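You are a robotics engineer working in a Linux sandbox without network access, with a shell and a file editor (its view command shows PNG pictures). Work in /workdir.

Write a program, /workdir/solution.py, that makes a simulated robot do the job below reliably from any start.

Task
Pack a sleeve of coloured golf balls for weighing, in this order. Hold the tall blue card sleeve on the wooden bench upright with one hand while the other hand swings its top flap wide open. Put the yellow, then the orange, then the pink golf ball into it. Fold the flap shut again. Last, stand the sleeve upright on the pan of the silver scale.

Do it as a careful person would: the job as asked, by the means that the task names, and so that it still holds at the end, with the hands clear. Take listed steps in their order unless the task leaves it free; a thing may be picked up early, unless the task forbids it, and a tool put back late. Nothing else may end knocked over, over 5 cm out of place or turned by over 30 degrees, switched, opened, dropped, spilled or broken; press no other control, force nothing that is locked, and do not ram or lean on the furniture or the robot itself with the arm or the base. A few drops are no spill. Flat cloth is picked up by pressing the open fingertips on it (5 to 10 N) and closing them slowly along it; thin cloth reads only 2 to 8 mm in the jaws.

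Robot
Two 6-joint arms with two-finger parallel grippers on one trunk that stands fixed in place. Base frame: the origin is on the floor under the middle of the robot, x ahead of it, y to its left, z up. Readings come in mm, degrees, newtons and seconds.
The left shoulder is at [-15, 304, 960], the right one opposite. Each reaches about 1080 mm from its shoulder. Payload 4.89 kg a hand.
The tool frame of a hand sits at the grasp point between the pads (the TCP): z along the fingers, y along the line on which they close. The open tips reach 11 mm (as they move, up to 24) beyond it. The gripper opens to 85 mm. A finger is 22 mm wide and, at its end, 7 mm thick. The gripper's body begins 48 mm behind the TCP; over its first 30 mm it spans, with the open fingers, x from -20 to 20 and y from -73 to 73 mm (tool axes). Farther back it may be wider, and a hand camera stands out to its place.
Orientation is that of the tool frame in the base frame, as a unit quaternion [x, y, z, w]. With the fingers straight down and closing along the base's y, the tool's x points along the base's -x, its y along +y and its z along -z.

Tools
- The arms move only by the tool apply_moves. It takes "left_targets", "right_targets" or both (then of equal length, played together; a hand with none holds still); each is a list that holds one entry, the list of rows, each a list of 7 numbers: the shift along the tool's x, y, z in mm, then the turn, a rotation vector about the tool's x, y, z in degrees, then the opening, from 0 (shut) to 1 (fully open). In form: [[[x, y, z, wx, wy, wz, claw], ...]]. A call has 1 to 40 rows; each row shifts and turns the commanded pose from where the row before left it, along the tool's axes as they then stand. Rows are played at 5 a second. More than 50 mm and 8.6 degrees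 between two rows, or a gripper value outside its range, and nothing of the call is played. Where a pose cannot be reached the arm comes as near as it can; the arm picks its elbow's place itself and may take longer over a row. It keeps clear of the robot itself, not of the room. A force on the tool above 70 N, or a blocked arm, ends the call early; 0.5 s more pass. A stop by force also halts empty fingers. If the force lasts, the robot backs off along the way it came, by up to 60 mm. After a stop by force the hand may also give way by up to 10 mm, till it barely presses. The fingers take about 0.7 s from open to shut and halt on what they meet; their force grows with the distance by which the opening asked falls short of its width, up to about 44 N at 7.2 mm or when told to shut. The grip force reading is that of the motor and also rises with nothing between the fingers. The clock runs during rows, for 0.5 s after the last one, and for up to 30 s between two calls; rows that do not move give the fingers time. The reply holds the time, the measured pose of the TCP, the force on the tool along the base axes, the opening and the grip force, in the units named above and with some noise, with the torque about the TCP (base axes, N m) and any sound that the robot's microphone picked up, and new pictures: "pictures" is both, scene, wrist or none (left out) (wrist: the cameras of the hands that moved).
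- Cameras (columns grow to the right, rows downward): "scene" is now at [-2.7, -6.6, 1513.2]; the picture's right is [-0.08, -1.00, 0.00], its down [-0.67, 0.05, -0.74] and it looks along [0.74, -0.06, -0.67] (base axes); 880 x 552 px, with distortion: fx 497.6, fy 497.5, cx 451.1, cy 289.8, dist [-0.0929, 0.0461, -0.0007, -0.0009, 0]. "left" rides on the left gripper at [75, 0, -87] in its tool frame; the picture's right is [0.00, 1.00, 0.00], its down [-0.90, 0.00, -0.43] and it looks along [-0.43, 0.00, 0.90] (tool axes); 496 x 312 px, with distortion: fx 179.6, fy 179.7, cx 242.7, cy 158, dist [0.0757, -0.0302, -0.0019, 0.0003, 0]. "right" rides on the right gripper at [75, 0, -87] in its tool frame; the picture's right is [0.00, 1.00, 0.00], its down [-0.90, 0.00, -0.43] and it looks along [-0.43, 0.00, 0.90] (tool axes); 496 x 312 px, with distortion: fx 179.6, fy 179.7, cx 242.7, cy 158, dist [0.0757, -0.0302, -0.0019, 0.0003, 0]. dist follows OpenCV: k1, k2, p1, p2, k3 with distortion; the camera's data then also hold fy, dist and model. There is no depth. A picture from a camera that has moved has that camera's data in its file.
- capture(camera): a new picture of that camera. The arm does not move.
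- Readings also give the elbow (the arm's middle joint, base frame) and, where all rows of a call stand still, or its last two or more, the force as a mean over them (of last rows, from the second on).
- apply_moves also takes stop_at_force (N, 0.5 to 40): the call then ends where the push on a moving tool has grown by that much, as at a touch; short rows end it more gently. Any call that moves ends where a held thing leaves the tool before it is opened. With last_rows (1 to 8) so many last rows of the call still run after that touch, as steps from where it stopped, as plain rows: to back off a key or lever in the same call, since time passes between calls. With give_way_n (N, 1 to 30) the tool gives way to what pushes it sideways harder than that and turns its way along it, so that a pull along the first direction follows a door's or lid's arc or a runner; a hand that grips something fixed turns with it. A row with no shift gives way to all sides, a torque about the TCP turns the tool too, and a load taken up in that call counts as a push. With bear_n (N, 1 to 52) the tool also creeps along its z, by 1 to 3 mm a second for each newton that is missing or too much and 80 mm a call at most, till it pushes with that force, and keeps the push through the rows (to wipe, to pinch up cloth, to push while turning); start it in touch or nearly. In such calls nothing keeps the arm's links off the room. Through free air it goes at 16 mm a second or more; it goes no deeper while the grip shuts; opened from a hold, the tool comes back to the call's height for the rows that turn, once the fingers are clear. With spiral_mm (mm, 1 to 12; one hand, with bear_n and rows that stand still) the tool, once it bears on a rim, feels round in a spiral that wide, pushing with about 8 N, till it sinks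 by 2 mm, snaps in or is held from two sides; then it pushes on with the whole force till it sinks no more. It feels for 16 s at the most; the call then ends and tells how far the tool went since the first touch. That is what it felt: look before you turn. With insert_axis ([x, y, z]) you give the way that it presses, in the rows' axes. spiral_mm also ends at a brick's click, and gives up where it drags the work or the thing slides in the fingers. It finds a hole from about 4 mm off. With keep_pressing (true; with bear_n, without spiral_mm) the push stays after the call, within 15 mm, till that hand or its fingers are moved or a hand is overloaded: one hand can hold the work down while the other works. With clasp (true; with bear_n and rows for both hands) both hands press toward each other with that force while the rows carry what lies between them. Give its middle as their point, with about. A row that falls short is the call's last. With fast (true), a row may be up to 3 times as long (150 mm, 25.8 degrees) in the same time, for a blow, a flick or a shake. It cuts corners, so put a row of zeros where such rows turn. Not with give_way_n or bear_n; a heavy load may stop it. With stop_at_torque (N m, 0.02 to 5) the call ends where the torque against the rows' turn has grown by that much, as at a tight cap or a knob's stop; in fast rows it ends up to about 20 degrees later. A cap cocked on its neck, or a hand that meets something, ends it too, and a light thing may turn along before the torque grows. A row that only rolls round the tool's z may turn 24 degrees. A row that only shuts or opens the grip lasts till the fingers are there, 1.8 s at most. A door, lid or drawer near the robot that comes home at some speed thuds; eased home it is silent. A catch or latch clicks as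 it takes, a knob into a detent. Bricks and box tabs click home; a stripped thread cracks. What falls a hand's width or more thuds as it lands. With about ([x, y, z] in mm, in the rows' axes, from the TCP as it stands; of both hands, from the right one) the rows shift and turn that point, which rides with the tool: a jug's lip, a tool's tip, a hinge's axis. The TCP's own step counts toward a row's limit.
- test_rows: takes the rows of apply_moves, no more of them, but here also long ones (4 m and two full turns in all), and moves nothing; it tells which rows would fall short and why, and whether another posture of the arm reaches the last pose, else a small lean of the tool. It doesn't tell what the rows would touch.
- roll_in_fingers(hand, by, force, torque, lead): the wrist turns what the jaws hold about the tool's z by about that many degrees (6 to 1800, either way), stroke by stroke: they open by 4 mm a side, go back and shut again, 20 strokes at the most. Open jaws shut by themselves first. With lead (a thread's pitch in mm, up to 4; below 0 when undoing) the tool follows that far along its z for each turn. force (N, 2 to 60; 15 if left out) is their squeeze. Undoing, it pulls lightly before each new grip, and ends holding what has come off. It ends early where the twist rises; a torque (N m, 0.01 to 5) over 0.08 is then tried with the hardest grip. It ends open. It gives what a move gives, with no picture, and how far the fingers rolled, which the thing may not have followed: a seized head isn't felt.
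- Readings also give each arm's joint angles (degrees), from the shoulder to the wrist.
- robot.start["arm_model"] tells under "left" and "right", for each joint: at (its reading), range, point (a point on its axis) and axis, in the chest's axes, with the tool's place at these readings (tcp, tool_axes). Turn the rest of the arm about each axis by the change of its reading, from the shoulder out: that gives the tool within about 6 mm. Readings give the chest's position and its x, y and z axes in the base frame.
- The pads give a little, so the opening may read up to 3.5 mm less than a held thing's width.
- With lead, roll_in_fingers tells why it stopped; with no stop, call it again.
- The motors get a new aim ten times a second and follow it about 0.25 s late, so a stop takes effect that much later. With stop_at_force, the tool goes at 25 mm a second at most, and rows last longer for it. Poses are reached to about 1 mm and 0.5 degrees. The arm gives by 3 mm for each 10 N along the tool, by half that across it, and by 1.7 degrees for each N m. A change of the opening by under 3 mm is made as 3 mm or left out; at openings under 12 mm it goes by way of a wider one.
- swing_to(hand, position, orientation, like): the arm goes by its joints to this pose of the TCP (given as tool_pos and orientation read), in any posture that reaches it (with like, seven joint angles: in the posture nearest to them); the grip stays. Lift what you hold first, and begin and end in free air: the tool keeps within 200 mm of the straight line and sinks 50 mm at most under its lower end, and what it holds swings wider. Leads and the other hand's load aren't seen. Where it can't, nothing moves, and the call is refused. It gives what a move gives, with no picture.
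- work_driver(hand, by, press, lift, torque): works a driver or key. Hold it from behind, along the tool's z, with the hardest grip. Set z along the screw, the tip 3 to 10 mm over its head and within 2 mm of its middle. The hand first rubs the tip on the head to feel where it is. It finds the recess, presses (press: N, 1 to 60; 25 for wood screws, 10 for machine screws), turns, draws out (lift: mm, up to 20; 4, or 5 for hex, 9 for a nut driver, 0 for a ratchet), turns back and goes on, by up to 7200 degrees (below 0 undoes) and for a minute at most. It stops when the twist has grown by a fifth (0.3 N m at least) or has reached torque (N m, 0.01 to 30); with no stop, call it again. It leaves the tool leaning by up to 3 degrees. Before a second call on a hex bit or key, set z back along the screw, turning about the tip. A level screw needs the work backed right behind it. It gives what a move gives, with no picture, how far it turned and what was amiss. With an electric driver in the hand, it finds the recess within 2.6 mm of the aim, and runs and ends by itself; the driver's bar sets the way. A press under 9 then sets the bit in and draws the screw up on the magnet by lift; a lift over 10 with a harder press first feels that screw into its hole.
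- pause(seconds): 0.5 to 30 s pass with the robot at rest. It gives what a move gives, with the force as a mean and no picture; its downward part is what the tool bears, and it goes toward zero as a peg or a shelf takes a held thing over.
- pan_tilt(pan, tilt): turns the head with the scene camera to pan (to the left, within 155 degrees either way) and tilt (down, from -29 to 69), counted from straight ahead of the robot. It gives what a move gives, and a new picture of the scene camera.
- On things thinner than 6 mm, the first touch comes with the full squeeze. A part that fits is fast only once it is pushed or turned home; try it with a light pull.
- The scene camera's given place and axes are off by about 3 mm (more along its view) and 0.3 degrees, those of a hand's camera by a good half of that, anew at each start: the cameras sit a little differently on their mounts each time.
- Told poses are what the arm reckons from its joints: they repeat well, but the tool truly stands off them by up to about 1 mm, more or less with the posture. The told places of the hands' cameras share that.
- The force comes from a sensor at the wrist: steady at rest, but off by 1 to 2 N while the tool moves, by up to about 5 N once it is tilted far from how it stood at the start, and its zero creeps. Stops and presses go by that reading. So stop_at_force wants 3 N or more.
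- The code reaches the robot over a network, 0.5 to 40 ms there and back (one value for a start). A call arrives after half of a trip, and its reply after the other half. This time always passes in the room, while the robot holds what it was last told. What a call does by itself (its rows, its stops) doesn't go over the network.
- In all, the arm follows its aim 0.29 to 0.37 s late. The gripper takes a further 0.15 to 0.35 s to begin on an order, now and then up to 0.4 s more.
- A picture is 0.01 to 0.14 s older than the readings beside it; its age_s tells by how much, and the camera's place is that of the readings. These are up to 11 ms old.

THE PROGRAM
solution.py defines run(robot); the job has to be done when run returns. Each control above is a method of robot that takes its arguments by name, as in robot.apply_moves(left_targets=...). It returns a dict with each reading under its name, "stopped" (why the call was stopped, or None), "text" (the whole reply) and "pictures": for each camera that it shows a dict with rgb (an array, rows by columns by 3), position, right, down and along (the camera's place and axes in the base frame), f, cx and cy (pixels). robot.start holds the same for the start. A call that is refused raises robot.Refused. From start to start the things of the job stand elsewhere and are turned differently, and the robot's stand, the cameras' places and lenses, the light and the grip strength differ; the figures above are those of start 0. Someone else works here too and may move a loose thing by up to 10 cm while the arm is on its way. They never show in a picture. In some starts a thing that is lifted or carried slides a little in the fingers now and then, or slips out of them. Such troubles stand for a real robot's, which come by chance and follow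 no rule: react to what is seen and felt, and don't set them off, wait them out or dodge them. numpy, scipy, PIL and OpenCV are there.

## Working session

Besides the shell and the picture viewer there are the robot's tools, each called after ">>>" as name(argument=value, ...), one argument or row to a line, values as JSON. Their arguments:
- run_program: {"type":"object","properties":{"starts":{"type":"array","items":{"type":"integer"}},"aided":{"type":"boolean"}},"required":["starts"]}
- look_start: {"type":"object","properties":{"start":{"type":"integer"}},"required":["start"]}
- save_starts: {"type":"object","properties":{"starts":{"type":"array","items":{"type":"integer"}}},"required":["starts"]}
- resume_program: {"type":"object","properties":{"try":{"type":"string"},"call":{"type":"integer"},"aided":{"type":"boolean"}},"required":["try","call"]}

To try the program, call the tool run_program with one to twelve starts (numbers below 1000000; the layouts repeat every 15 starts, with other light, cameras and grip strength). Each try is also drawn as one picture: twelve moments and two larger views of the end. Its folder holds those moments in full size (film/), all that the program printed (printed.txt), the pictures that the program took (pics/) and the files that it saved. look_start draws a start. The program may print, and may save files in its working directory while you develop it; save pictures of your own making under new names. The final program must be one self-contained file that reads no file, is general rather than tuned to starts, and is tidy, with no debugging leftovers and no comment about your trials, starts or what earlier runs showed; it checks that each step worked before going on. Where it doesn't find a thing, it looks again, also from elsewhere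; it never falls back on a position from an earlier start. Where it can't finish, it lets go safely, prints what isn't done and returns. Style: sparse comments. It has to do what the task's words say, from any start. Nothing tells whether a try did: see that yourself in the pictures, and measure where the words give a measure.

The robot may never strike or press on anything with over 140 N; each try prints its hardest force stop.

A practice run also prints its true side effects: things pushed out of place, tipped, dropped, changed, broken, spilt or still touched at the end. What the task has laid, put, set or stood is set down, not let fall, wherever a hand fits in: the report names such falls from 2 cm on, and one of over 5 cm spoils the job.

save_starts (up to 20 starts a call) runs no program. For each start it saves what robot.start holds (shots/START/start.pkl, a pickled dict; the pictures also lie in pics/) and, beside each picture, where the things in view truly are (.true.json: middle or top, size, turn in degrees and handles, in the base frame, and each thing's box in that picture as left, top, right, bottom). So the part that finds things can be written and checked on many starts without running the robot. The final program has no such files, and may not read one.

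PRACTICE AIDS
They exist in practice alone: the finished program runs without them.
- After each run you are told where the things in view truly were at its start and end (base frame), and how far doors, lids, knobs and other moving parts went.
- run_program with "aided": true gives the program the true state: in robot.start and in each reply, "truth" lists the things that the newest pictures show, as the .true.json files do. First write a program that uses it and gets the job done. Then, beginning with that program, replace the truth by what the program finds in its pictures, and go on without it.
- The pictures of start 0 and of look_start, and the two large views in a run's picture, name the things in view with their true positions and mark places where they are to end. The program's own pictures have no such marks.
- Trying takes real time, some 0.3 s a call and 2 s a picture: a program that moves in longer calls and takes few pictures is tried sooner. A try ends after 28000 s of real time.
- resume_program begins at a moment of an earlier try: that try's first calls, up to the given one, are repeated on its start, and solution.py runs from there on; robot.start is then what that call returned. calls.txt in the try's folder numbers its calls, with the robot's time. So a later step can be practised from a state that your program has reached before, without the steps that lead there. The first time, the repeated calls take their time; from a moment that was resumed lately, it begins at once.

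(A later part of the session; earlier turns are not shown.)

```bash
cd /workdir; cat dev/build.sh; wc -l dev/vision.py dev/job.py; cat dev/vision.py
```

```text
#!/bin/sh
cd /workdir
if [ "$1" = final ]; then cat dev/vision.py dev/job.py > solution.py; else cat dev/vision.py dev/job.py dev/debug.py > solution.py; fi
python3 -m py_compile solution.py
  450 dev/vision.py
  488 dev/job.py
  938 total
"""Pack three golf balls into a card sleeve and stand it on the scale.

The right hand holds the sleeve from the side; the left works the flap and brings the balls.
Lengths are in mm and angles in degrees, in the base frame.
"""
from dataclasses import dataclass, replace
from functools import partial

import cv2
import numpy as np
from scipy.optimize import least_squares, minimize
from scipy.spatial.transform import Rotation

UP = np.array([0.0, 0.0, 1.0])
BENCH_Z = 900.0
WOOD = np.array([200.0, 180.0, 150.0])
HALF, HEIGHT, FLAP, TAB = 23.5, 133.0, 46.0, 12.0
BALL_R = 21.35
BALL_COLOURS = {"yellow": (46, 78, 0.45), "orange": (12, 37, 0.56), "pink": (310, 352, 0.27)}
SCALE_SIZE, SCALE_HEIGHT, PAN_OFFSET = (220.0, 170.0), 18.0, 18.0


def heading(angle):
    return np.array([np.cos(np.radians(angle)), np.sin(np.radians(angle)), 0.0])


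def wrap(angle):
    return (angle + 180.0) % 360.0 - 180.0


def apart(first, second):
    """The distance between two points as seen from above."""
    return float(np.linalg.norm((first - second)[:2]))


def ramp(value, low, high):
    return np.clip((value - low) / (high - low), 0.0, 1.0)


# ---------------------------------------------------------------- seeing

def sample(image, pixels):
    pixels = np.clip(pixels, -9, 9999).astype(np.float32)
    return cv2.remap(image, pixels[..., 0], pixels[..., 1], cv2.INTER_LINEAR)


def matte(rgb, core):
    """A soft mask whose edge lies halfway between the colours inside and outside of core."""
    core = cv2.medianBlur(core.astype(np.uint8), 3)
    near = cv2.dilate(core, cv2.getStructuringElement(cv2.MORPH_ELLIPSE, (5, 5)))

    def colour(mask):
        weight = cv2.GaussianBlur(mask.astype(np.float32), (0, 0), 2.0)[..., None]
        return cv2.GaussianBlur(rgb * mask[..., None], (0, 0), 2.0) / (weight + 1e-4)

    inner, outer = colour(core), colour(1 - near)
    share = ((rgb - outer) * (inner - outer)).sum(2) / (((inner - outer) ** 2).sum(2) + 100)
    return np.maximum(core, near * np.clip(share, 0, 1)).astype(np.float32)


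class View:
    """An undistorted picture, colour-balanced on the bench, with its camera."""

    def __init__(self, picture):
        self.eye = np.array(picture["position"], float)
        self.axes = np.array([picture["right"], picture["down"], picture["along"]], float)
        self.focal = np.array([picture["f"], picture.get("fy", picture["f"])], float)
        self.middle = np.array([picture["cx"], picture["cy"]], float)
        lens = np.diag([*self.focal, 1.0])
        lens[:2, 2] = self.middle
        dist = np.array(picture.get("dist", np.zeros(5)), float)
        self.rgb = cv2.undistort(np.ascontiguousarray(picture["rgb"]), lens, dist).astype(np.float32)
        bench = self.sample(self.rgb, plane_grid((520, 950), (-700, 500), BENCH_Z, 10)).reshape(-1, 3)
        bench = bench[(bench.sum(1) > 150) & (bench[:, 0] > bench[:, 2])]
        if len(bench) > 50:
            bright = bench[bench.sum(1) >= np.median(bench.sum(1))]
            self.rgb *= (WOOD / np.median(bright, 0)).astype(np.float32)
        self.smooth = cv2.GaussianBlur(self.rgb, (0, 0), 0.7)
        self.hsv = cv2.cvtColor(self.smooth / 255, cv2.COLOR_RGB2HSV)
        red, blue, peak = self.rgb[..., 0], self.rgb[..., 2], self.rgb.max(2)
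        tint = (blue - red) / (blue + red + 20)
        self.blue = matte(self.rgb, tint > 0.15)
        self.dark = ramp(-peak, -55, -30)
        self.dim = ramp(-peak, -90, -60)
        self.white = ramp(tint, -0.125, -0.09) * (1 - self.blue) * ramp(peak, 95, 125)

    def project(self, points):
        local = (np.asarray(points, float) - self.eye) @ self.axes.T
        return local[..., :2] / np.maximum(local[..., 2:], 1.0) * self.focal + self.middle

    def rays(self, pixels):
        flat = (np.asarray(pixels, float) - self.middle) / self.focal
        rays = np.concatenate([flat, np.ones_like(flat[..., :1])], -1) @ self.axes
        return rays / np.linalg.norm(rays, axis=-1, keepdims=True)

    def sample(self, image, points):
        return sample(image, self.project(points))

    def inside(self, pixels, margin=3):
        return ((pixels > margin) & (pixels < np.array(self.blue.shape[::-1]) - 1 - margin)).all(-1)


def plane_grid(xs, ys, z, step):
    x, y = np.meshgrid(np.arange(*xs, step), np.arange(*ys, step), indexing="ij")
    return np.stack([x, y, np.full(x.shape, z)], -1).astype(float)


@dataclass
class Sleeve:
    """Middle of its foot, heading of its hinge line, and how far the flap is open."""
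    foot: np.ndarray
    yaw: float
    flap: float = 45.0
    fit: float = 0.0

    @property
    def front(self):
        return heading(self.yaw + 90)

    @property
    def mouth(self):
        return self.foot + UP * HEIGHT

    @property
    def hinge(self):
        return self.mouth - self.front * HALF

    def faces(self, eye):
        """The faces seen from eye, far to near, as (kind, corners)."""
        def quad(base, across, along):
            return np.array([base - across, base + across, base + across + along, base - across + along])

        line, front = heading(self.yaw), self.front
        body = []
        if eye[2] > self.mouth[2]:
            body.append(("inside", quad(self.hinge, line * HALF, front * 2 * HALF)))
        for side in range(4):
            normal, across = heading(self.yaw + 90 * (side + 1)), heading(self.yaw + 90 * side)
            base = self.foot + normal * HALF
            if (eye - base) @ normal > 0:
                body.append(("card", quad(base, across * HALF, UP * HEIGHT)))
                if side == 0:
                    body.append(("print", quad(base + UP * 8, across * 11, UP * (HEIGHT - 20))))
        cos, sin = np.cos(np.radians(self.flap)), np.sin(np.radians(self.flap))
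        along, outward = front * cos + UP * sin, UP * cos - front * sin
        outer = (eye - self.hinge) @ outward > 0
        flap = ("card" if outer else "lining", quad(self.hinge, line * HALF, along * FLAP))
        tab = [("tab", quad(self.hinge + along * (FLAP - 1), line * 21, -outward * TAB))] * (self.flap > 12)
        lid = tab + [flap] if outer else [flap] + tab
        return body + lid if eye[2] > self.mouth[2] else lid + body


class SleeveMatcher:
    """Scores how well a sleeve, drawn over a patch of a view, explains its colours."""
    KINDS = ("card", "print", "lining", "inside", "tab")

    def __init__(self, view, foot, reach=85.0, grain=0.9):
        self.view = view
        box = foot + np.array([[x, y, z] for x in (-reach, reach) for y in (-reach, reach) for z in (-8, 190)])
        pixels = view.project(box)
        self.low = np.maximum(pixels.min(0), 0).astype(int)
        high = np.minimum(pixels.max(0), view.blue.shape[::-1]).astype(int)
        self.usable = bool((high - self.low > 8).all())
        if not self.usable:
            return
        mm_per_pixel = np.linalg.norm(foot + UP * HEIGHT / 2 - view.eye) / view.focal[0]
        self.zoom = float(np.clip(round(mm_per_pixel / grain), 1, 3))
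        blue, dark, dim, white = (
            cv2.resize(image[self.low[1]:high[1], self.low[0]:high[0]], None, fx=self.zoom, fy=self.zoom)
            for image in (view.blue, view.dark, view.dim, view.white))
        card = np.maximum(2 * blue - 1, 1.1 * dim - 1)
        self.gains = np.stack([
            np.zeros_like(card), card, np.maximum(card, 2.3 * white - 1), np.maximum(card, 1.6 * dark - 1),
            np.maximum(np.minimum(card, 0.5), 2 * dark - 1), 2.5 * white - 1 + 0.6 * dark])
        self.gains = self.gains.reshape(len(self.gains), -1)
        self.shape = card.shape
        self.unit = max(1, np.count_nonzero(self.draw(Sleeve(foot, 20.0))))

    def draw(self, sleeve):
        labels = np.zeros(self.shape, np.uint8)
        for kind, corners in sleeve.faces(self.view.eye):
            pixels = (self.view.project(corners) - self.low + 0.5) * self.zoom - 0.5
            pixels = np.round(np.clip(pixels, -5000, 5000) * 16).astype(np.int32)
            cv2.fillConvexPoly(labels, pixels, self.KINDS.index(kind) + 1, cv2.LINE_8, 4)
        return labels

    def score(self, sleeve):
        labels = self.draw(sleeve).ravel()
        covered = np.flatnonzero(labels)
        return float(self.gains[labels[covered], covered].sum()) / self.unit


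def sleeve_scorer(views, foot):
    matchers = [m for m in (SleeveMatcher(view, foot) for view in views) if m.usable]
    return lambda sleeve: sum(m.score(sleeve) for m in matchers) / max(1, len(matchers))


def polish_sleeve(score, sleeve):
    def varied(step):
        return replace(sleeve, foot=sleeve.foot + [step[0], step[1], 0.0], yaw=sleeve.yaw + 2 * step[2])

    best = minimize(lambda step: -score(varied(step)), np.zeros(3), method="Nelder-Mead",
                    options={"initial_simplex": np.vstack([np.zeros(3), 7 * np.eye(3)]), "maxfev": 55})
    return replace(varied(best.x), fit=-best.fun)


def visible_edges(view, sleeve):
    """Points on the sleeve's edges that none of its faces hides, with the edges' directions."""
    faces = [corners for kind, corners in sleeve.faces(view.eye) if kind != "print"]
    points, directions, done = [], [], set()
    for index, corners in enumerate(faces):
        covers = [np.float32(view.project(nearer)) for nearer in faces[index + 1:]]
        for start, end in zip(corners, np.roll(corners, -1, 0)):
            length, key = np.linalg.norm(end - start), tuple(np.round(start + end, 1))
            if length < 30 or key in done:
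                continue
            done.add(key)
            for share in np.linspace(0.12, 0.88, 10 if length < 60 else 16):
                point = start + (end - start) * share
                pixel = view.project(point)
                if view.inside(pixel) and all(cv2.pointPolygonTest(c, tuple(pixel), True) < 0.3 for c in covers):
                    points.append(point)
                    directions.append((end - start) / length)
    return np.reshape(points, (-1, 3)), np.reshape(directions, (-1, 3))


def match_edges(view, sleeve, reach):
    """For each edge point that has one, the strongest colour step within reach across the edge."""
    points, directions = visible_edges(view, sleeve)
    if len(points) < 10:
        return None
    pixels = view.project(points)
    normals = (view.project(points + directions) - pixels)[:, ::-1] * [1, -1]
    normals /= np.linalg.norm(normals, axis=1, keepdims=True) + 1e-9
    span = max(1.5, reach * view.focal[0] / np.linalg.norm(sleeve.mouth - view.eye))
    offsets = np.linspace(-span, span, 41)
    lines = pixels[:, None] + normals[:, None] * offsets[:, None]
    step = normals[:, None] * 0.8
    contrast = np.linalg.norm(sample(view.smooth, lines + step) - sample(view.smooth, lines - step), axis=2)
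    best = (contrast * np.exp(-0.5 * (offsets / span) ** 2)).argmax(1)
    rows = np.arange(len(points))
    good = (contrast[rows, best] > 10) & (best > 0) & (best < len(offsets) - 1)
    return view, points[good], normals[good], lines[rows, best][good], len(points)


def snap_sleeve(views, sleeve, free_height=False):
    """Pull the sleeve's edges onto those in the views; fit becomes the share of them that is met."""
    for reach in (7.0, 4.0, 2.5, 1.5):
        matches = [match for match in (match_edges(view, sleeve, reach) for view in views) if match]
        if not matches:
            return replace(sleeve, fit=0.0)

        def shift(step):
            return np.array([step[0], step[1], step[3] * free_height])

        def misses(step):
            turn = Rotation.from_euler("z", step[2], degrees=True).as_matrix()
            return np.concatenate([
                ((view.project((points - sleeve.foot) @ turn.T + sleeve.foot + shift(step)) - seen) * normals).sum(1)
                for view, points, normals, seen, _ in matches])

        step = least_squares(lambda step: np.r_[misses(step), 0.05 * step], np.zeros(4),
                             loss="cauchy", f_scale=0.3 + reach / 6).x
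        fit = np.count_nonzero(np.abs(misses(step)) < 1.0) / sum(match[-1] for match in matches)
        sleeve = replace(sleeve, foot=sleeve.foot + shift(step), yaw=wrap(sleeve.yaw + step[2]), fit=fit)
    return sleeve


def fit_sleeve(views, foot, flap):
    """The best upright sleeve near foot, whichever way it is turned; fit counts colours and edges."""
    score = sleeve_scorer(views, foot)

    def settled(sleeve):
        sleeve = snap_sleeve(views, sleeve)
        return replace(sleeve, fit=(sleeve.fit + score(sleeve)) / 2)

    rough = [polish_sleeve(score, Sleeve(foot, yaw, flap)) for yaw in range(-180, 180, 45)]
    fits = [settled(sleeve) for sleeve in sorted(rough, key=lambda sleeve: -sleeve.fit)[:4]]
    best = max(fits, key=lambda sleeve: sleeve.fit)
    fits += [settled(replace(best, yaw=best.yaw + turn)) for turn in (-25, 25, 90, 180, 270)]
    return max(fits, key=lambda sleeve: sleeve.fit)


def sleeve_candidates(view, feet):
    """Those of feet on which a narrow blue column seems to stand, likeliest first."""
    across = np.cross(feet - view.eye, UP)
    across *= 46 / np.linalg.norm(across, axis=-1, keepdims=True)
    blue = view.blue * (1 - 0.5 * view.dark)
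    strong = cv2.GaussianBlur(blue, (0, 0), 1.5)

    def mean(offset, heights):
        return np.mean([view.sample(strong, feet + offset + UP * height) for height in heights], 0)

    heights = np.linspace(-10, 125, 10)
    score = mean(0, heights) - 0.4 * (mean(across, heights) + mean(-across, heights) + mean(0, [-50]))
    found = []
    floor = max(0.25, 0.6 * score.max())
    while len(found) < 3 and score.max() > floor:
        index = np.unravel_index(score.argmax(), score.shape)
        found.append(feet[index])
        score[np.linalg.norm(feet - feet[index], axis=-1) < 70] = 0
    return found


def find_sleeve(view, feet, flap):
    fits = [fit_sleeve([view], foot, flap) for foot in sleeve_candidates(view, feet)]
    fits = [sleeve for sleeve in fits if sleeve.fit > 0.55]
    return max(fits, key=lambda sleeve: sleeve.fit, default=None)


def flap_angle(views, sleeve):
    score = sleeve_scorer(views, sleeve.foot)
    return float(max(range(0, 156, 5), key=lambda angle: score(replace(sleeve, flap=angle))))


def foot_level(view, sleeve, azimuth):
    """The height at which the sleeve's face toward a camera heading azimuth ends below."""
    heights = np.arange(20.0, -45.0, -1.0)
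    edge = sleeve.foot - heading(azimuth) * HALF + np.outer([-18, -15, 15, 18], heading(azimuth + 90))
    card = view.sample(np.maximum(view.blue, view.dark), edge[:, None] + heights[:, None] * UP).mean(0)
    return sleeve.foot[2] + heights[np.cumsum(card - 0.5).argmax()]


def colour_mask(view, colour, brightness):
    low, high, saturation = BALL_COLOURS[colour]
    hue, sat, value = view.hsv.transpose(2, 0, 1)
    return ((hue > low) & (hue < high) & (sat > saturation) & (value > brightness)).astype(np.uint8)


def cone_rays(view, axis, radii):
    """Rays all round axis, one row for each bearing and one column for each half angle."""
    first = np.cross(axis, view.axes[0])
    first /= np.linalg.norm(first)
    bearings = np.linspace(0, 2 * np.pi, 60, endpoint=False)[:, None, None]
    sideways = np.cos(bearings) * first + np.sin(bearings) * np.cross(axis, first)
    return np.cos(radii)[:, None] * axis + np.sin(radii)[:, None] * sideways


def fit_outline(view, axis, radius):
    """The cone of sight round a ball: its axis, half angle and the share of the rim that is seen."""
    pixel, rng = 1 / view.focal[0], np.random.default_rng(0)
    for low, high in ((0.75, 1.5), (0.86, 1.14)):
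        radii = radius * np.linspace(low, high, 60)
        outer, inner = (view.sample(view.smooth, view.eye + 100 * cone_rays(view, axis, radii + side * pixel))
                        for side in (0.8, -0.8))
        fading = np.ptp(inner, axis=2) - np.ptp(outer, axis=2)
        contrast = fading + 0.4 * np.linalg.norm(outer - inner, axis=2)
        rays = cone_rays(view, axis, radii)[np.arange(60), contrast.argmax(1)]
        trios = rays[(rng.integers(0, 60, (300, 1)) + [0, 16, 32] + rng.integers(0, 10, (300, 3))) % 60]
        planes = np.linalg.solve(trios + 1e-9 * np.eye(3), np.ones((300, 3, 1)))[..., 0]
        size = np.maximum(np.linalg.norm(planes, axis=1, keepdims=True), 1.0)
        misses = np.arccos(np.clip(planes @ rays.T / size, -1, 1)) - np.arccos(1 / size)
        near = np.abs(misses) < 0.6 * pixel + 0.015 * radius
        rim = rays[near[near.sum(1).argmax()]]
        plane = np.linalg.lstsq(rim, np.ones(len(rim)), rcond=None)[0]
        axis, radius = plane / np.linalg.norm(plane), np.arccos(1 / max(np.linalg.norm(plane), 1.000001))
    return axis, radius, len(rim) / 60


def find_balls(view, colour, brightness):
    """Centres, by their apparent size, of the round patches of that colour, the clearest first."""
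    mask = colour_mask(view, colour, brightness)
    patches = cv2.morphologyEx(mask, cv2.MORPH_CLOSE, np.ones((5, 5), np.uint8))
    found = []
    for contour in cv2.findContours(patches, cv2.RETR_EXTERNAL, cv2.CHAIN_APPROX_SIMPLE)[0]:
        if cv2.contourArea(contour) < 45:
            continue
        depth = cv2.distanceTransform(cv2.drawContours(0 * mask, [contour], 0, 1, -1), cv2.DIST_L2, 5)
        _, deepest, _, middle = cv2.minMaxLoc(depth)
        axis = view.rays(middle)
        axis, radius, rim = fit_outline(view, axis, deepest / view.focal[0] * (axis @ view.axes[2]))
        disc, ring = (view.sample(mask, view.eye + 100 * cone_rays(view, axis, radius * np.array(shares))).mean()
                      for shares in ((0.3, 0.55, 0.7, 0.85), (1.25, 1.4)))
        if rim > 0.35 and disc > 0.45 and ring < 0.3:
            found.append((rim + disc - ring, view.eye + axis * BALL_R / np.sin(radius)))
    return [centre for _, centre in sorted(found, key=lambda ball: -ball[0])]


def ball_on_bench(view, colour, around=None):
    """The centre of a ball lying on the bench or on something low, from afar or, given around, from close by."""
    brightness, lowest, highest = (0.3, 31, 31) if around is None else (0.12, BALL_R, 2 * BALL_R)
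    for centre in find_balls(view, colour, brightness):
        ray = centre - view.eye
        stretch = (BENCH_Z + np.clip(centre[2] - BENCH_Z, lowest, highest) - view.eye[2]) / min(ray[2], -1.0)
        ball = view.eye + ray * stretch
        placed = 430 < ball[0] < 1050 and abs(ball[1]) < 800 and (around is None or apart(ball, around) < 150)
        if placed and 0.8 < stretch < 1.2:
            return ball
    return None


def ball_at_mouth(view, sleeve, colour):
    """Seen from above, whether that ball lies in the light at the top of the sleeve."""
    x, y, z = sleeve.mouth
    patch = plane_grid((x - 10, x + 11), (y - 10, y + 11), z - 10, 2)
    return view.sample(colour_mask(view, colour, 0.27), patch).mean() > 0.5


@dataclass
class Scale:
    """Middle of its top and the heading from its display to its pan."""
    top: np.ndarray
    yaw: float

    @property
    def pan(self):
        return self.top + heading(self.yaw) * PAN_OFFSET

    @property
    def corners(self):
        along, across = heading(self.yaw) * SCALE_SIZE[0] / 2, heading(self.yaw + 90) * SCALE_SIZE[1] / 2
        return np.array([self.top + i * along + j * across for i in (-1, 1) for j in (-1, 1)])

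    def covers(self, points, margin):
        local = (points - self.top) @ np.array([heading(self.yaw), heading(self.yaw + 90)]).T
        return (np.abs(local) < np.array(SCALE_SIZE) / 2 + margin).all(-1)


def find_scale(view):
    """Match a grey plate with a pale green display against the bench seen from above."""
    step = 4
    grid = plane_grid((400, 1100), (-650, 450), BENCH_Z + SCALE_HEIGHT, step)
    rgb = view.sample(view.smooth, grid)
    light, total = rgb.mean(2), rgb.sum(2) + 30
    warmth, green = (rgb[..., 0] - rgb[..., 2]) / total, (rgb[..., 1] - rgb[..., 0]) / total
    plate = ramp(light, 60, 80) * ramp(-light, -150, -125) * ramp(warmth, 0.0, 0.025) * ramp(-warmth, -0.13, -0.1)
    display = ramp(green, -0.008, 0.005) * ramp(light, 110, 140) * ramp(warmth, -0.02, 0.0)
    u, v = np.meshgrid(*[np.arange(-160, 161, step)] * 2, indexing="ij")
    best = (0.0, None)
    for yaw in range(-180, 180, 4):
        cos, sin = heading(yaw)[:2]
        along, across = u * cos + v * sin, v * cos - u * sin
        beyond = np.maximum(np.abs(along) - SCALE_SIZE[0] / 2, np.abs(across) - SCALE_SIZE[1] / 2)
        window = (np.abs(along + 86) < 12) & (np.abs(across) < 30)
        inside, rim = (beyond < 0) & ~window, (beyond > 0) & (beyond < 20)
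        score = cv2.filter2D(plate, -1, np.float32(inside / inside.sum() - 0.6 * rim / rim.sum()))
        score += cv2.filter2D(display, -1, np.float32(0.4 * window / window.sum()))
        index = np.unravel_index(score.argmax(), score.shape)
        if score[index] > best[0]:
            best = (score[index], Scale(grid[index], float(yaw)))
    return best[1] if best[0] > 0.6 else None


def find_bench_edge(view, y):
    """The x of the bench's front edge about y: where its light top gives way to its darker face."""
    grid = plane_grid((380, 760), (y - 200, y + 200), BENCH_Z, 2)
    light = np.percentile(view.sample(view.rgb, grid).mean(2), 60, axis=1)
    top = light > 0.86 * np.percentile(light, 85)
    runs = np.flatnonzero(np.convolve(top, np.ones(20), "valid") == 20)
    return float(grid[runs[0], 0, 0]) if len(runs) else None
```

```bash
cd /workdir; cat dev/job.py
```

```text
# ---------------------------------------------------------------- moving

JAW_SPAN, TIP_SHUT = 85.0, 24.0
HOLD_TILT, HOLD_HEIGHT, HOLD_SHORT, HOLD_OPENING = 60.0, 73.0, 11.0, 42.8
FETCH_HEADING, WORK_HEADING, WEIGH_HEADING = 30.0, 98.0, 60.0
BALL_DEPTH, BALL_APPROACH, BALL_SQUEEZE = 9.0, 68.0, 34.0
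PICK_AIMS = ((-90, 0), (-70, 15), (-180, 0), (-82, 35), (-135, 0))
SAFE_Z = BENCH_Z + 230


class Trouble(Exception):
    """A step did not work, but may on another try."""


class Stuck(Exception):
    """The job can't go on."""


def aim(azimuth, tilt, roll=0.0):
    """Fingers leaning from straight down toward azimuth; roll 180 puts the camera on top."""
    return Rotation.from_euler("ZYZ", [azimuth, 180.0 - tilt, roll], degrees=True)


def at_height(point, z):
    return np.array([point[0], point[1], z])


def square_to(angle, yaw):
    """Of the four headings that are square to yaw, the nearest to angle."""
    return angle + wrap(4 * (yaw - angle)) / 4


class Arm:
    def __init__(self, job, name, rest, rest_rotation):
        self.job, self.name = job, name
        self.rest, self.rest_rotation = np.array(rest), rest_rotation
        self.opening = min(self.width, JAW_SPAN)

    def reading(self, key):
        return self.job.reply[f"{self.name}_{key}"]

    @property
    def position(self):
        return np.array(self.reading("tool_pos"), float)

    @property
    def rotation(self):
        return Rotation.from_quat(self.reading("orientation"))

    @property
    def width(self):
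        return float(self.reading("grip_width"))

    @property
    def squeeze(self):
        return float(self.reading("finger_force"))

    def holds(self, size):
        return abs(self.width - size) < 3.0 and self.squeeze > 2.0

    def play(self, rows, **options):
        rows = [[float(value) for value in row] + [self.opening / JAW_SPAN] for row in rows]
        for first in range(0, len(rows), 40):
            targets = {f"{self.name}_targets": [rows[first:first + 40]]}
            if self.job.note(self.job.robot.apply_moves(**targets, **options))["stopped"]:
                return False
        return True

    def travel(self, points, rotation=None, speed=200.0, turn=40.0, opening=None, **options):
        """Go through the points, turning on the first leg; False if the robot stopped early."""
        if opening is not None:
            self.opening = opening
        place, pose, rows = self.position, self.rotation, []
        for point in points:
            swing = np.zeros(3) if rotation is None else (pose.inv() * rotation).as_rotvec(degrees=True)
            seconds = max(np.linalg.norm(point - place) / speed, np.linalg.norm(swing) / turn)
            count = max(1, int(np.ceil(5 * seconds)))
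            for _ in range(count):
                rows.append([*pose.inv().apply((point - place) / count), *swing / count])
                pose = pose * Rotation.from_rotvec(swing / count, degrees=True)
            place = point
        return self.play(rows + [np.zeros(6)] * ("stop_at_force" not in options), **options)

    def go(self, *points, **options):
        if not self.travel(points, **options):
            raise Trouble(f"the {self.name} arm {self.job.reply['stopped']}")
        if np.linalg.norm(self.position - points[-1]) > 6:
            raise Trouble(f"the {self.name} arm fell short")

    def touch(self, point, force, speed=10.0):
        """Go toward point until something pushes back; True if something did."""
        return not self.travel([point], speed=speed, stop_at_force=force)

    def jaws(self, opening):
        self.opening = opening
        self.play([np.zeros(6)] * 2)

    def rise(self):
        if self.position[2] < SAFE_Z - 30:
            self.travel([at_height(self.position, SAFE_Z)], speed=120)

    def park(self):
        if np.linalg.norm(self.position - self.rest) > 10:
            self.rise()
            self.go(self.rest, rotation=self.rest_rotation, speed=240, opening=JAW_SPAN)

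    def look(self):
        return self.job.look(self.name)


# ---------------------------------------------------------------- the job

class Job:
    def __init__(self, robot):
        self.robot, self.reply, self.clicked = robot, robot.start, False
        self.left = Arm(self, "left", (400.0, 470.0, 1230.0), aim(-90, 0, 180))
        self.right = Arm(self, "right", (400.0, -560.0, 1200.0), aim(FETCH_HEADING, 20))
        self.sleeve = self.scale = self.spot = self.hold = self.pick_place = self.pick_rotation = None
        self.flap, self.failed_picks = 45.0, 0
        self.todo = [
            ("hold the sleeve upright", self.take_sleeve),
            ("swing the flap open", self.open_flap),
            *((f"put in the {colour} ball", partial(self.put_ball, colour)) for colour in BALL_COLOURS),
            ("fold the flap shut", self.shut_flap),
            ("stand the sleeve on the scale", self.weigh)]

    def note(self, reply):
        self.reply = reply
        self.clicked |= "click" in reply["text"]
        return reply

    def look(self, camera):
        return View(self.robot.capture(camera=camera)["pictures"][camera])

    def search(self, finder, what, clear=None):
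        """Look for something with the head; if need be, clear the view and turn the head further."""
        for index, (pan, tilt) in enumerate(((-5, 42), (-5, 42), (-30, 38), (22, 38), (-5, 32))):
            if index == 1 and clear:
                clear()
            found = finder(View(self.note(self.robot.pan_tilt(pan=pan, tilt=tilt))["pictures"]["scene"]))
            if found is not None:
                return found
        raise Trouble(f"the {what} is nowhere to be seen")

    def clear_view(self):
        self.left.park()
        if self.hold is None:
            self.right.park()

    def survey(self):
        """Find the scale and, beside it at the bench's front, a spot that both hands reach."""
        self.left.park()
        self.scale = self.search(find_scale, "scale", self.clear_view)
        y = self.scale.corners[:, 1].min() - 58
        edge = self.search(partial(find_bench_edge, y=y), "bench's edge", self.clear_view)
        self.spot = np.array([edge + 58, y, BENCH_Z])

    # the sleeve, in the right hand

    def standing_sleeve(self, view, around=None):
        xs, ys = ((450, 1000), (-750, 450)) if around is None else around[:2, None] + [-140, 140]
        feet = plane_grid(xs, ys, BENCH_Z, 6)
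        feet[self.scale.covers(feet, -15), 2] += SCALE_HEIGHT
        return find_sleeve(view, feet, self.flap)

    def hover_over_sleeve(self):
        """Bring the hand above the sleeve, following it if it has moved; gives it and the view of it."""
        sleeve = self.search(self.standing_sleeve, "sleeve", self.clear_view)
        azimuth = square_to(FETCH_HEADING, sleeve.yaw)
        for _ in range(3):
            self.right.go(sleeve.foot - heading(azimuth) * 80 + UP * 215, rotation=aim(azimuth, 20), opening=JAW_SPAN)
            view = self.right.look()
            seen = self.standing_sleeve(view, sleeve.foot)
            if seen is None:
                break
            if apart(seen.foot, sleeve.foot) < 25 and abs(square_to(azimuth, seen.yaw) - azimuth) < 10:
                return seen, square_to(azimuth, seen.yaw), view
            sleeve, azimuth = seen, square_to(FETCH_HEADING, seen.yaw)
        raise Trouble("lost sight of the sleeve")

    def hold_point(self, foot, azimuth):
        return foot + UP * HOLD_HEIGHT - heading(azimuth) * HOLD_SHORT

    def holding(self):
        return self.hold is not None and self.right.holds(2 * HALF)

    def squeeze_sleeve(self):
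        """A narrower opening pinches the balls' way; one close to the card's width drives in stiffly."""
        if self.right.opening != 54:
            self.right.jaws(54)
        self.right.jaws(HOLD_OPENING)
        if not self.holding():
            raise Trouble("the jaws did not get the sleeve")

    def grip_sleeve(self):
        arm = self.right
        self.release_sleeve()
        sleeve, azimuth, above = self.hover_over_sleeve()
        self.hold = azimuth
        arm.go(self.hold_point(sleeve.foot, azimuth) - heading(azimuth) * 85 + UP * 55, rotation=aim(azimuth, HOLD_TILT))
        near = arm.look()
        seen = snap_sleeve([near], sleeve, free_height=True)
        if seen.fit < 0.6 or apart(seen.foot, sleeve.foot) > 15:
            raise Trouble("the sleeve is no longer where it was")
        sleeve = snap_sleeve([above, near], sleeve)
        self.hold = azimuth = square_to(azimuth, sleeve.yaw)
        point = self.hold_point(sleeve.foot, azimuth)
        arm.go(point - heading(azimuth) * 55 + UP * 20, point, rotation=aim(azimuth, HOLD_TILT), speed=70)
        self.squeeze_sleeve()
        self.sleeve = sleeve

    def lift_sleeve(self, z):
        """Raise the sleeve's foot to z, making up for what it slides in the jaws."""
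        arm, start = self.right, self.sleeve.foot
        arm.go(arm.position + UP * (z - start[2]), speed=50)
        self.sleeve = replace(self.sleeve, foot=at_height(start, z))
        level = foot_level(arm.look(), self.sleeve, self.hold)
        if not self.holding():
            raise Trouble("the sleeve slipped out")
        if level < z - 3:
            arm.go(arm.position + UP * (z - max(level, start[2])), speed=50)

    def shift_sleeve(self, foot, azimuth):
        arm = self.right
        arm.go(at_height(self.hold_point(foot, azimuth), arm.position[2]), rotation=aim(azimuth, HOLD_TILT),
               speed=45, turn=25)
        self.sleeve = replace(self.sleeve, foot=at_height(foot, self.sleeve.foot[2]),
                              yaw=wrap(self.sleeve.yaw + azimuth - self.hold))
        self.hold = azimuth
        if not self.holding():
            raise Trouble("the sleeve slipped out")

    def stand_sleeve(self, z):
        arm = self.right
        if not arm.touch(at_height(arm.position, z + HOLD_HEIGHT - 10), 3.0):
            raise Trouble("nothing bore the sleeve")
        self.sleeve = replace(self.sleeve, foot=at_height(self.sleeve.foot, z))

    def release_sleeve(self, standing=False):
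        """Set the sleeve down if it may be aloft, and back the open hand away from it."""
        if self.hold is None:
            return
        arm = self.right
        if self.holding() and not standing:
            arm.touch(at_height(arm.position, BENCH_Z + HOLD_HEIGHT - 8), 3.0)
        arm.jaws(54)
        arm.jaws(JAW_SPAN)
        back, point = -at_height(arm.rotation.apply(UP), 0) / np.sin(np.radians(HOLD_TILT)), arm.position
        self.hold = None
        arm.go(point + back * 55 + UP * 20, point + back * 130 + UP * 150, speed=120)

    def bring_sleeve(self):
        self.grip_sleeve()
        crossing = self.scale.covers(np.linspace(self.sleeve.foot, self.spot, 30), 36).any()
        self.lift_sleeve(BENCH_Z + 10 + SCALE_HEIGHT * crossing)
        self.shift_sleeve(self.spot, WORK_HEADING)
        self.stand_sleeve(BENCH_Z)

    def hinge_along_hand(self):
        return abs(heading(self.sleeve.yaw) @ heading(self.hold)) > 0.7

    def take_sleeve(self):
        """Hold the sleeve on the work spot by its front and back, which leaves the flap's way free."""
        self.release_sleeve()
        self.survey()
        self.bring_sleeve()
        if not self.hinge_along_hand():
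            self.release_sleeve(standing=True)
            self.bring_sleeve()
        self.right.jaws(54)
        self.right.go(self.hold_point(self.spot, self.hold), speed=30)
        self.squeeze_sleeve()
        self.measure_sleeve()

    # the flap and the balls, with the left hand

    def left_aim(self, tilt):
        return aim(self.hold - 180, tilt, 180)

    def beside_mouth(self, aside, above):
        return self.sleeve.mouth + heading(self.hold) * aside + UP * above

    def view_sleeve(self):
        """Look at the held sleeve from the side and from above."""
        views = []
        for aside, above in ((130, 60), (25, 85)):
            self.left.go(self.beside_mouth(aside, above), rotation=self.left_aim(45), opening=JAW_SPAN)
            views.append(self.left.look())
        return views

    def measure_sleeve(self):
        """The jaws centre and square the sleeve; the camera tells how deep it sits and where its hinge is."""
        along = heading(self.hold)
        held = at_height(self.right.position + along * HOLD_SHORT, BENCH_Z)
        seen = fit_sleeve(self.view_sleeve(), held, self.flap)
        self.sleeve = replace(seen, foot=held + along * (along @ (seen.foot - held)), yaw=square_to(seen.yaw, self.hold))
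        if seen.fit < 0.55 or apart(seen.foot, held) > 12 or not self.hinge_along_hand():
            self.left.park()
            self.release_sleeve()
            raise Trouble("the sleeve does not sit well in the jaws")

    def keep_hold(self):
        self.left.rise()
        if not self.holding():
            self.return_ball()
            self.take_sleeve()

    def fingertip(self, tilt, ahead, above, aside):
        """The tool's place that puts its shut tips ahead of and above the hinge, and aside toward itself."""
        tip = self.beside_mouth(aside, above) + self.sleeve.front * (ahead - HALF)
        return tip - self.left_aim(tilt).apply([0, 0, TIP_SHUT])

    def open_flap(self):
        """Slide the shut fingertips in under the flap and sweep it over its hinge."""
        arm = self.left
        self.keep_hold()
        arm.go(self.fingertip(45, 64, 60, -3), rotation=self.left_aim(45), opening=0)
        path = ((64, 15), (47, 15), (35, 18), (20, 22), (5, 24), (-5, 24), (-12, 21), (-15.5, 19.5))
        arm.travel([self.fingertip(45, ahead, above, -3) for ahead, above in path], speed=25, stop_at_force=6.0)
        arm.go(arm.position + self.sleeve.front * 12 + UP * 20, self.fingertip(45, 20, 70, 30), speed=100)
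        self.flap = flap_angle(self.view_sleeve(), self.sleeve)
        if self.flap < 130 or not self.holding():
            self.measure_sleeve()
            raise Trouble("the flap is not wide open")

    def ball_aim(self, ball):
        """Another way for each try; close to the sleeve, the hand leans away from it."""
        if apart(ball, self.sleeve.foot) < 170:
            return self.left_aim(45)
        return aim(*PICK_AIMS[self.failed_picks % len(PICK_AIMS)], 180)

    def hover_over_ball(self, colour, ball):
        """Come down over the ball, following it if it has moved; None if the hand's camera finds none."""
        arm, height = self.left, 140
        for _ in range(6):
            arm.go(ball + UP * height, rotation=self.ball_aim(ball), opening=BALL_APPROACH)
            seen = ball_on_bench(arm.look(), colour, ball)
            if seen is None or (height < 100 and apart(seen, ball) < 8):
                return seen
            height = 60 if apart(seen, ball) < 25 else 140
            if apart(seen, ball) >= 25:
                arm.go(ball + UP * height)
            ball = seen
        return None

    def pick_ball(self, colour):
        arm = self.left
        ball = self.search(partial(ball_on_bench, colour=colour), f"{colour} ball", self.clear_view)
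        ball = self.hover_over_ball(colour, ball)
        if ball is None:
            arm.park()
            raise Trouble(f"lost sight of the {colour} ball")
        arm.go(ball + UP * 35)
        arm.touch(ball + UP * BALL_DEPTH, 5.0, speed=25)
        if arm.position[2] > ball[2] + BALL_DEPTH + 4:
            raise Trouble(f"something is in the way beside the {colour} ball")
        seen = ball_on_bench(arm.look(), colour, ball)
        if seen is None or apart(seen, arm.position) > 9:
            raise Trouble(f"the {colour} ball is no longer where it was")
        arm.jaws(BALL_SQUEEZE)
        if not arm.holds(2 * BALL_R):
            arm.jaws(BALL_APPROACH)
            raise Trouble(f"the jaws did not get the {colour} ball")
        self.pick_place, self.pick_rotation = arm.position, arm.rotation

    def return_ball(self):
        """Set a ball that is still in the jaws down where it was taken."""
        arm = self.left
        if arm.holds(2 * BALL_R):
            arm.rise()
            arm.go(at_height(self.pick_place, SAFE_Z), self.pick_place + UP * 15, rotation=self.pick_rotation, speed=120)
            arm.touch(self.pick_place - UP * 10, 3.0)
            arm.jaws(BALL_APPROACH)

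    def drop_ball(self, colour):
        """Carry the ball low to the sleeve and let it go with its underside in the mouth."""
        arm = self.left
        way = [np.array([arm.position[0], self.sleeve.foot[1] + 110, BENCH_Z + 92]), self.beside_mouth(75, 55)]
        if arm.position[1] < way[0][1]:
            way.pop(0)
        arm.go(at_height(arm.position, way[0][2]), speed=100)
        arm.go(*way, rotation=self.left_aim(35), speed=110)
        seen = [ball for ball in find_balls(arm.look(), colour, 0.12) if np.linalg.norm(ball - arm.position) < 22]
        if not seen or not arm.holds(2 * BALL_R):
            raise Trouble(f"the {colour} ball is not in the jaws")
        aside = (arm.position - seen[0]) @ heading(self.hold)
        arm.go(self.beside_mouth(aside, 50), speed=70)
        arm.touch(self.beside_mouth(aside, 29), 4.0, speed=25)
        if not arm.holds(2 * BALL_R):
            raise Trouble(f"the {colour} ball slipped out")
        if arm.position[2] > self.sleeve.mouth[2] + 35:
            raise Trouble("the sleeve's mouth is not free")
        arm.jaws(51)
        arm.go(self.beside_mouth(aside, 50), speed=70)

    def ball_on_top(self, colour):
        self.left.go(self.beside_mouth(10, 70), rotation=self.left_aim(35), opening=JAW_SPAN)
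        return ball_at_mouth(self.left.look(), self.sleeve, colour)

    def put_ball(self, colour):
        self.keep_hold()
        if not self.left.holds(2 * BALL_R):
            try:
                self.pick_ball(colour)
            except Trouble:
                self.failed_picks += 1
                raise
        self.failed_picks = 0
        self.drop_ball(colour)
        last = colour == list(BALL_COLOURS)[-1]
        on_top = self.ball_on_top(colour)
        if on_top and not last:
            self.squeeze_sleeve()
            if self.ball_on_top(colour):
                raise Stuck(f"the {colour} ball is jammed in the sleeve")
        self.left.go(self.beside_mouth(110, 90))
        if not on_top:
            stray = ball_on_bench(self.look("scene"), colour)
            if stray is not None and self.hover_over_ball(colour, stray) is not None:
                raise Trouble(f"the {colour} ball missed the sleeve")
            if last:
                raise Stuck("the sleeve is not full")

    def shut_flap(self):
        """Lift the flap from behind with the shut fingertips, fold it forward and press it home."""
        arm = self.left
        self.keep_hold()
        self.clicked = False
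        arm.go(self.fingertip(55, -62, 70, 40), rotation=self.left_aim(55), opening=0)
        arm.go(self.fingertip(55, -62, -14, 8), speed=100)
        path = ((-42, -12, 8), (-32, 4, 8), (-20, 18, 5), (-7, 29, 0), (12, 34, -3), (20, 32, -3), (28, 22, -3))
        if arm.travel([self.fingertip(55, *point) for point in path], speed=25, stop_at_force=6.0):
            arm.touch(self.fingertip(55, 30, 4, -3), 3.0, speed=7)
        arm.go(arm.position + heading(self.hold) * 45 + UP * 20, self.fingertip(55, 24, 70, 50), speed=100)
        self.flap = flap_angle(self.view_sleeve(), self.sleeve)
        if self.flap > (20 if self.clicked else 5):
            self.measure_sleeve()
            raise Trouble("the flap is not shut")
        self.flap = 0.0

    def weigh(self):
        self.left.park()
        if not self.holding() or self.sleeve.foot[2] != BENCH_Z:
            self.grip_sleeve()
        self.scale = self.search(find_scale, "scale")
        self.lift_sleeve(self.scale.top[2] + 28)
        for _ in range(3):
            self.shift_sleeve(self.scale.pan, WEIGH_HEADING)
            scale = find_scale(self.look("scene"))
            if scale is None or apart(scale.top, self.scale.top) < 20:
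                break
            self.scale = scale
        self.stand_sleeve(self.scale.top[2])
        self.release_sleeve(standing=True)
        self.scale = self.search(find_scale, "scale", self.clear_view)
        sleeve = self.search(partial(self.standing_sleeve, around=self.sleeve.foot), "sleeve", self.clear_view)
        if apart(sleeve.foot, self.scale.pan) > 35:
            raise Trouble("the sleeve is not on the middle of the pan")

    def attempt(self, step, tries=5):
        for _ in range(tries):
            try:
                return step()
            except (Trouble, self.robot.Refused) as trouble:
                print(trouble)
        raise Stuck(f"no luck in {tries} tries")

    def let_go(self):
        for action in (self.return_ball, self.left.park, self.release_sleeve):
            try:
                action()
            except (Trouble, self.robot.Refused) as trouble:
                print(trouble)

    def run(self):
        try:
            while self.todo:
                self.attempt(self.todo[0][1])
                self.todo.pop(0)
        except Stuck as reason:
            self.let_go()
            print(f"{reason}; not done: {', '.join(name for name, _ in self.todo)}")


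def run(robot):
    Job(robot).run()
```

```bash
cd /workdir; dev/build.sh; cat dev/debug.py; cat dev/faults.py; cat dev/fault.sh; ls runs | tail -5
```

```text
# ======== development wrapper
import pickle as _pk, sys as _sys, time as _time
np.set_printoptions(precision=1,suppress=True,linewidth=220)
_log=open('log.txt','w')
def _p(*a): print(*a,file=_log,flush=True)
class _Spy:
    def __init__(s,r): s._r=r; s.start=r.start; s.Refused=r.Refused; s.n=0; s.truth=r.start.get('truth'); s.last=r.start; s.shots=[]; s.balls=[]; s.pan=None
    def __getattr__(s,name):
        def call(**kw):
            r=getattr(s._r,name)(**kw); s.n+=1
            if 'left_tool_pos' in r: s.last=r
            s.truth=r.get('truth')
            f=_sys._getframe(1); st=[]
            while f and f.f_code.co_name!='run':
                if f.f_code.co_name not in('play','travel','look','go','attempt'): st.append(f.f_code.co_name)
                f=f.f_back
            tr=''
            for t in s.truth or []:
                if t['name']=='ball sleeve': tr+=f" S{t['centre']} y{t['yaw']} t{t['tilt']}"
                if t['name']=='sleeve end flap': tr+=f" FLAP {t['now']}"
                if t['name']=='kitchen scale pan' and t['top']!=getattr(s,'pan',None): tr+=f" PAN {t['top']}"; s.pan=t['top']
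            bs=[t['centre'] for t in s.truth or [] if t['name']=='golf ball']
            for b in bs:
                if not any(np.linalg.norm(np.subtract(b,o))<2.5 for o in s.balls): tr+=f" B{b}"; s.balls.append(b)
            h='left' if 'left_targets' in kw else 'right' if 'right_targets' in kw else None
            d=f"{h} {r[h+'_tool_pos']} F{r[h+'_contact_force']} w{r[h+'_grip_width']}/{r[h+'_finger_force']} j7 {r[h+'_joint angles'][6]}" if h else f"{name} {kw}"
            extra=[l for l in r.get('text','').split('\n') if not l.startswith(('left_','right_','left joints','right joints','chest','head','t:'))] if name!='capture' else ''
            _p(s.n,r.get('t'),'<'.join(st[:2]),d,extra or '',tr)
            for c,p in (r.get('pictures') or {}).items():
                q=dict(p); q['rgb']=cv2.imencode('.png',p['rgb'])[1]
                s.shots.append(dict(n=s.n,cam=c,pic=q,truth=s.truth,where=st,state={k:v for k,v in s.last.items() if k not in('pictures','truth','text','arm_model')}))
            return r
        return call
def _wrap(name):
    f=globals()[name]
    def g(*a,**k):
        r=f(*a,**k); _p('     ',name,[x for x in a if isinstance(x,str)],'->',r); return r
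    globals()[name]=g
for _n in ('find_sleeve','flap_angle','ball_on_bench','find_scale','find_bench_edge','foot_level','ball_at_mouth'):
    if _n in globals(): _wrap(_n)
_print=print
def print(*a,**k):
    _print(*a,**k)
    if 'file' not in k: _print('!!!',*a,file=_log,flush=True)
_run=run
def run(robot):
    spy=_Spy(robot)
    try: _run(spy)
    finally: _pk.dump(spy.shots,open('shots.pkl','wb'))

# ======== injected faults (development only)
_F=__FAULTS__
_fs=find_sleeve
def find_sleeve(*a,**k):
    r=_fs(*a,**k)
    if r and _F.get('sleeve'):
        d=_F['sleeve'].pop(0)
        if d: r=replace(r,foot=r.foot+[d[0],d[1],0],yaw=r.yaw+d[2]); print('FAULT sleeve estimate',d)
    return r
_bb=ball_on_bench
def ball_on_bench(view,colour,around=None):
    r=_bb(view,colour,around)
    if r is not None and around is None and _F.get('ballest'):
        d=_F['ballest'].pop(0)
        if d: r=r+[d[0],d[1],0]; print('FAULT ball estimate',d)
    return r
_play=Arm.play
def _faulty(self,rows,**o):
    st=[]; f=_sys._getframe(1)
    while f: st.append(f.f_code.co_name); f=f.f_back
    key='ball' if 'drop_ball' in st and len(rows)>13 and 'stop_at_force' not in o else 'carry' if 'shift_sleeve' in st and len(rows)>8 else None
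    if key and _F.get(key):
        share=_F[key].pop(0)
        if share:
            share,back=share if isinstance(share,tuple) else (share,False)
            k=int(len(rows)*share); w=self.opening
            wide=54 if key=='carry' else 50
            full=[[float(v) for v in r]+[(w if i<k-3 else wide)/85] for i,r in enumerate(rows[:k+1])]
            self.job.note(self.job.robot.apply_moves(**{self.name+'_targets':[full]}))
            print('FAULT',key,share,self.position)
            if key=='ball' or back: _play(self,[np.zeros(6)]*2)
            if back: return _play(self,rows[k+1:],**o)
            self.job.reply['stopped']='lost it'
            return False
    return _play(self,rows,**o)
Arm.play=_faulty
#!/bin/sh
cd /workdir; dev/build.sh; python3 - "$1" <<'P'
import sys
open('/workdir/solution.py','a').write(open('/workdir/dev/faults.py').read().replace('__FAULTS__',sys.argv[1]))
P
python3 -m py_compile solution.py
028_start1009
029_start1009
029_start1017
030_start1009
031_start1009
```

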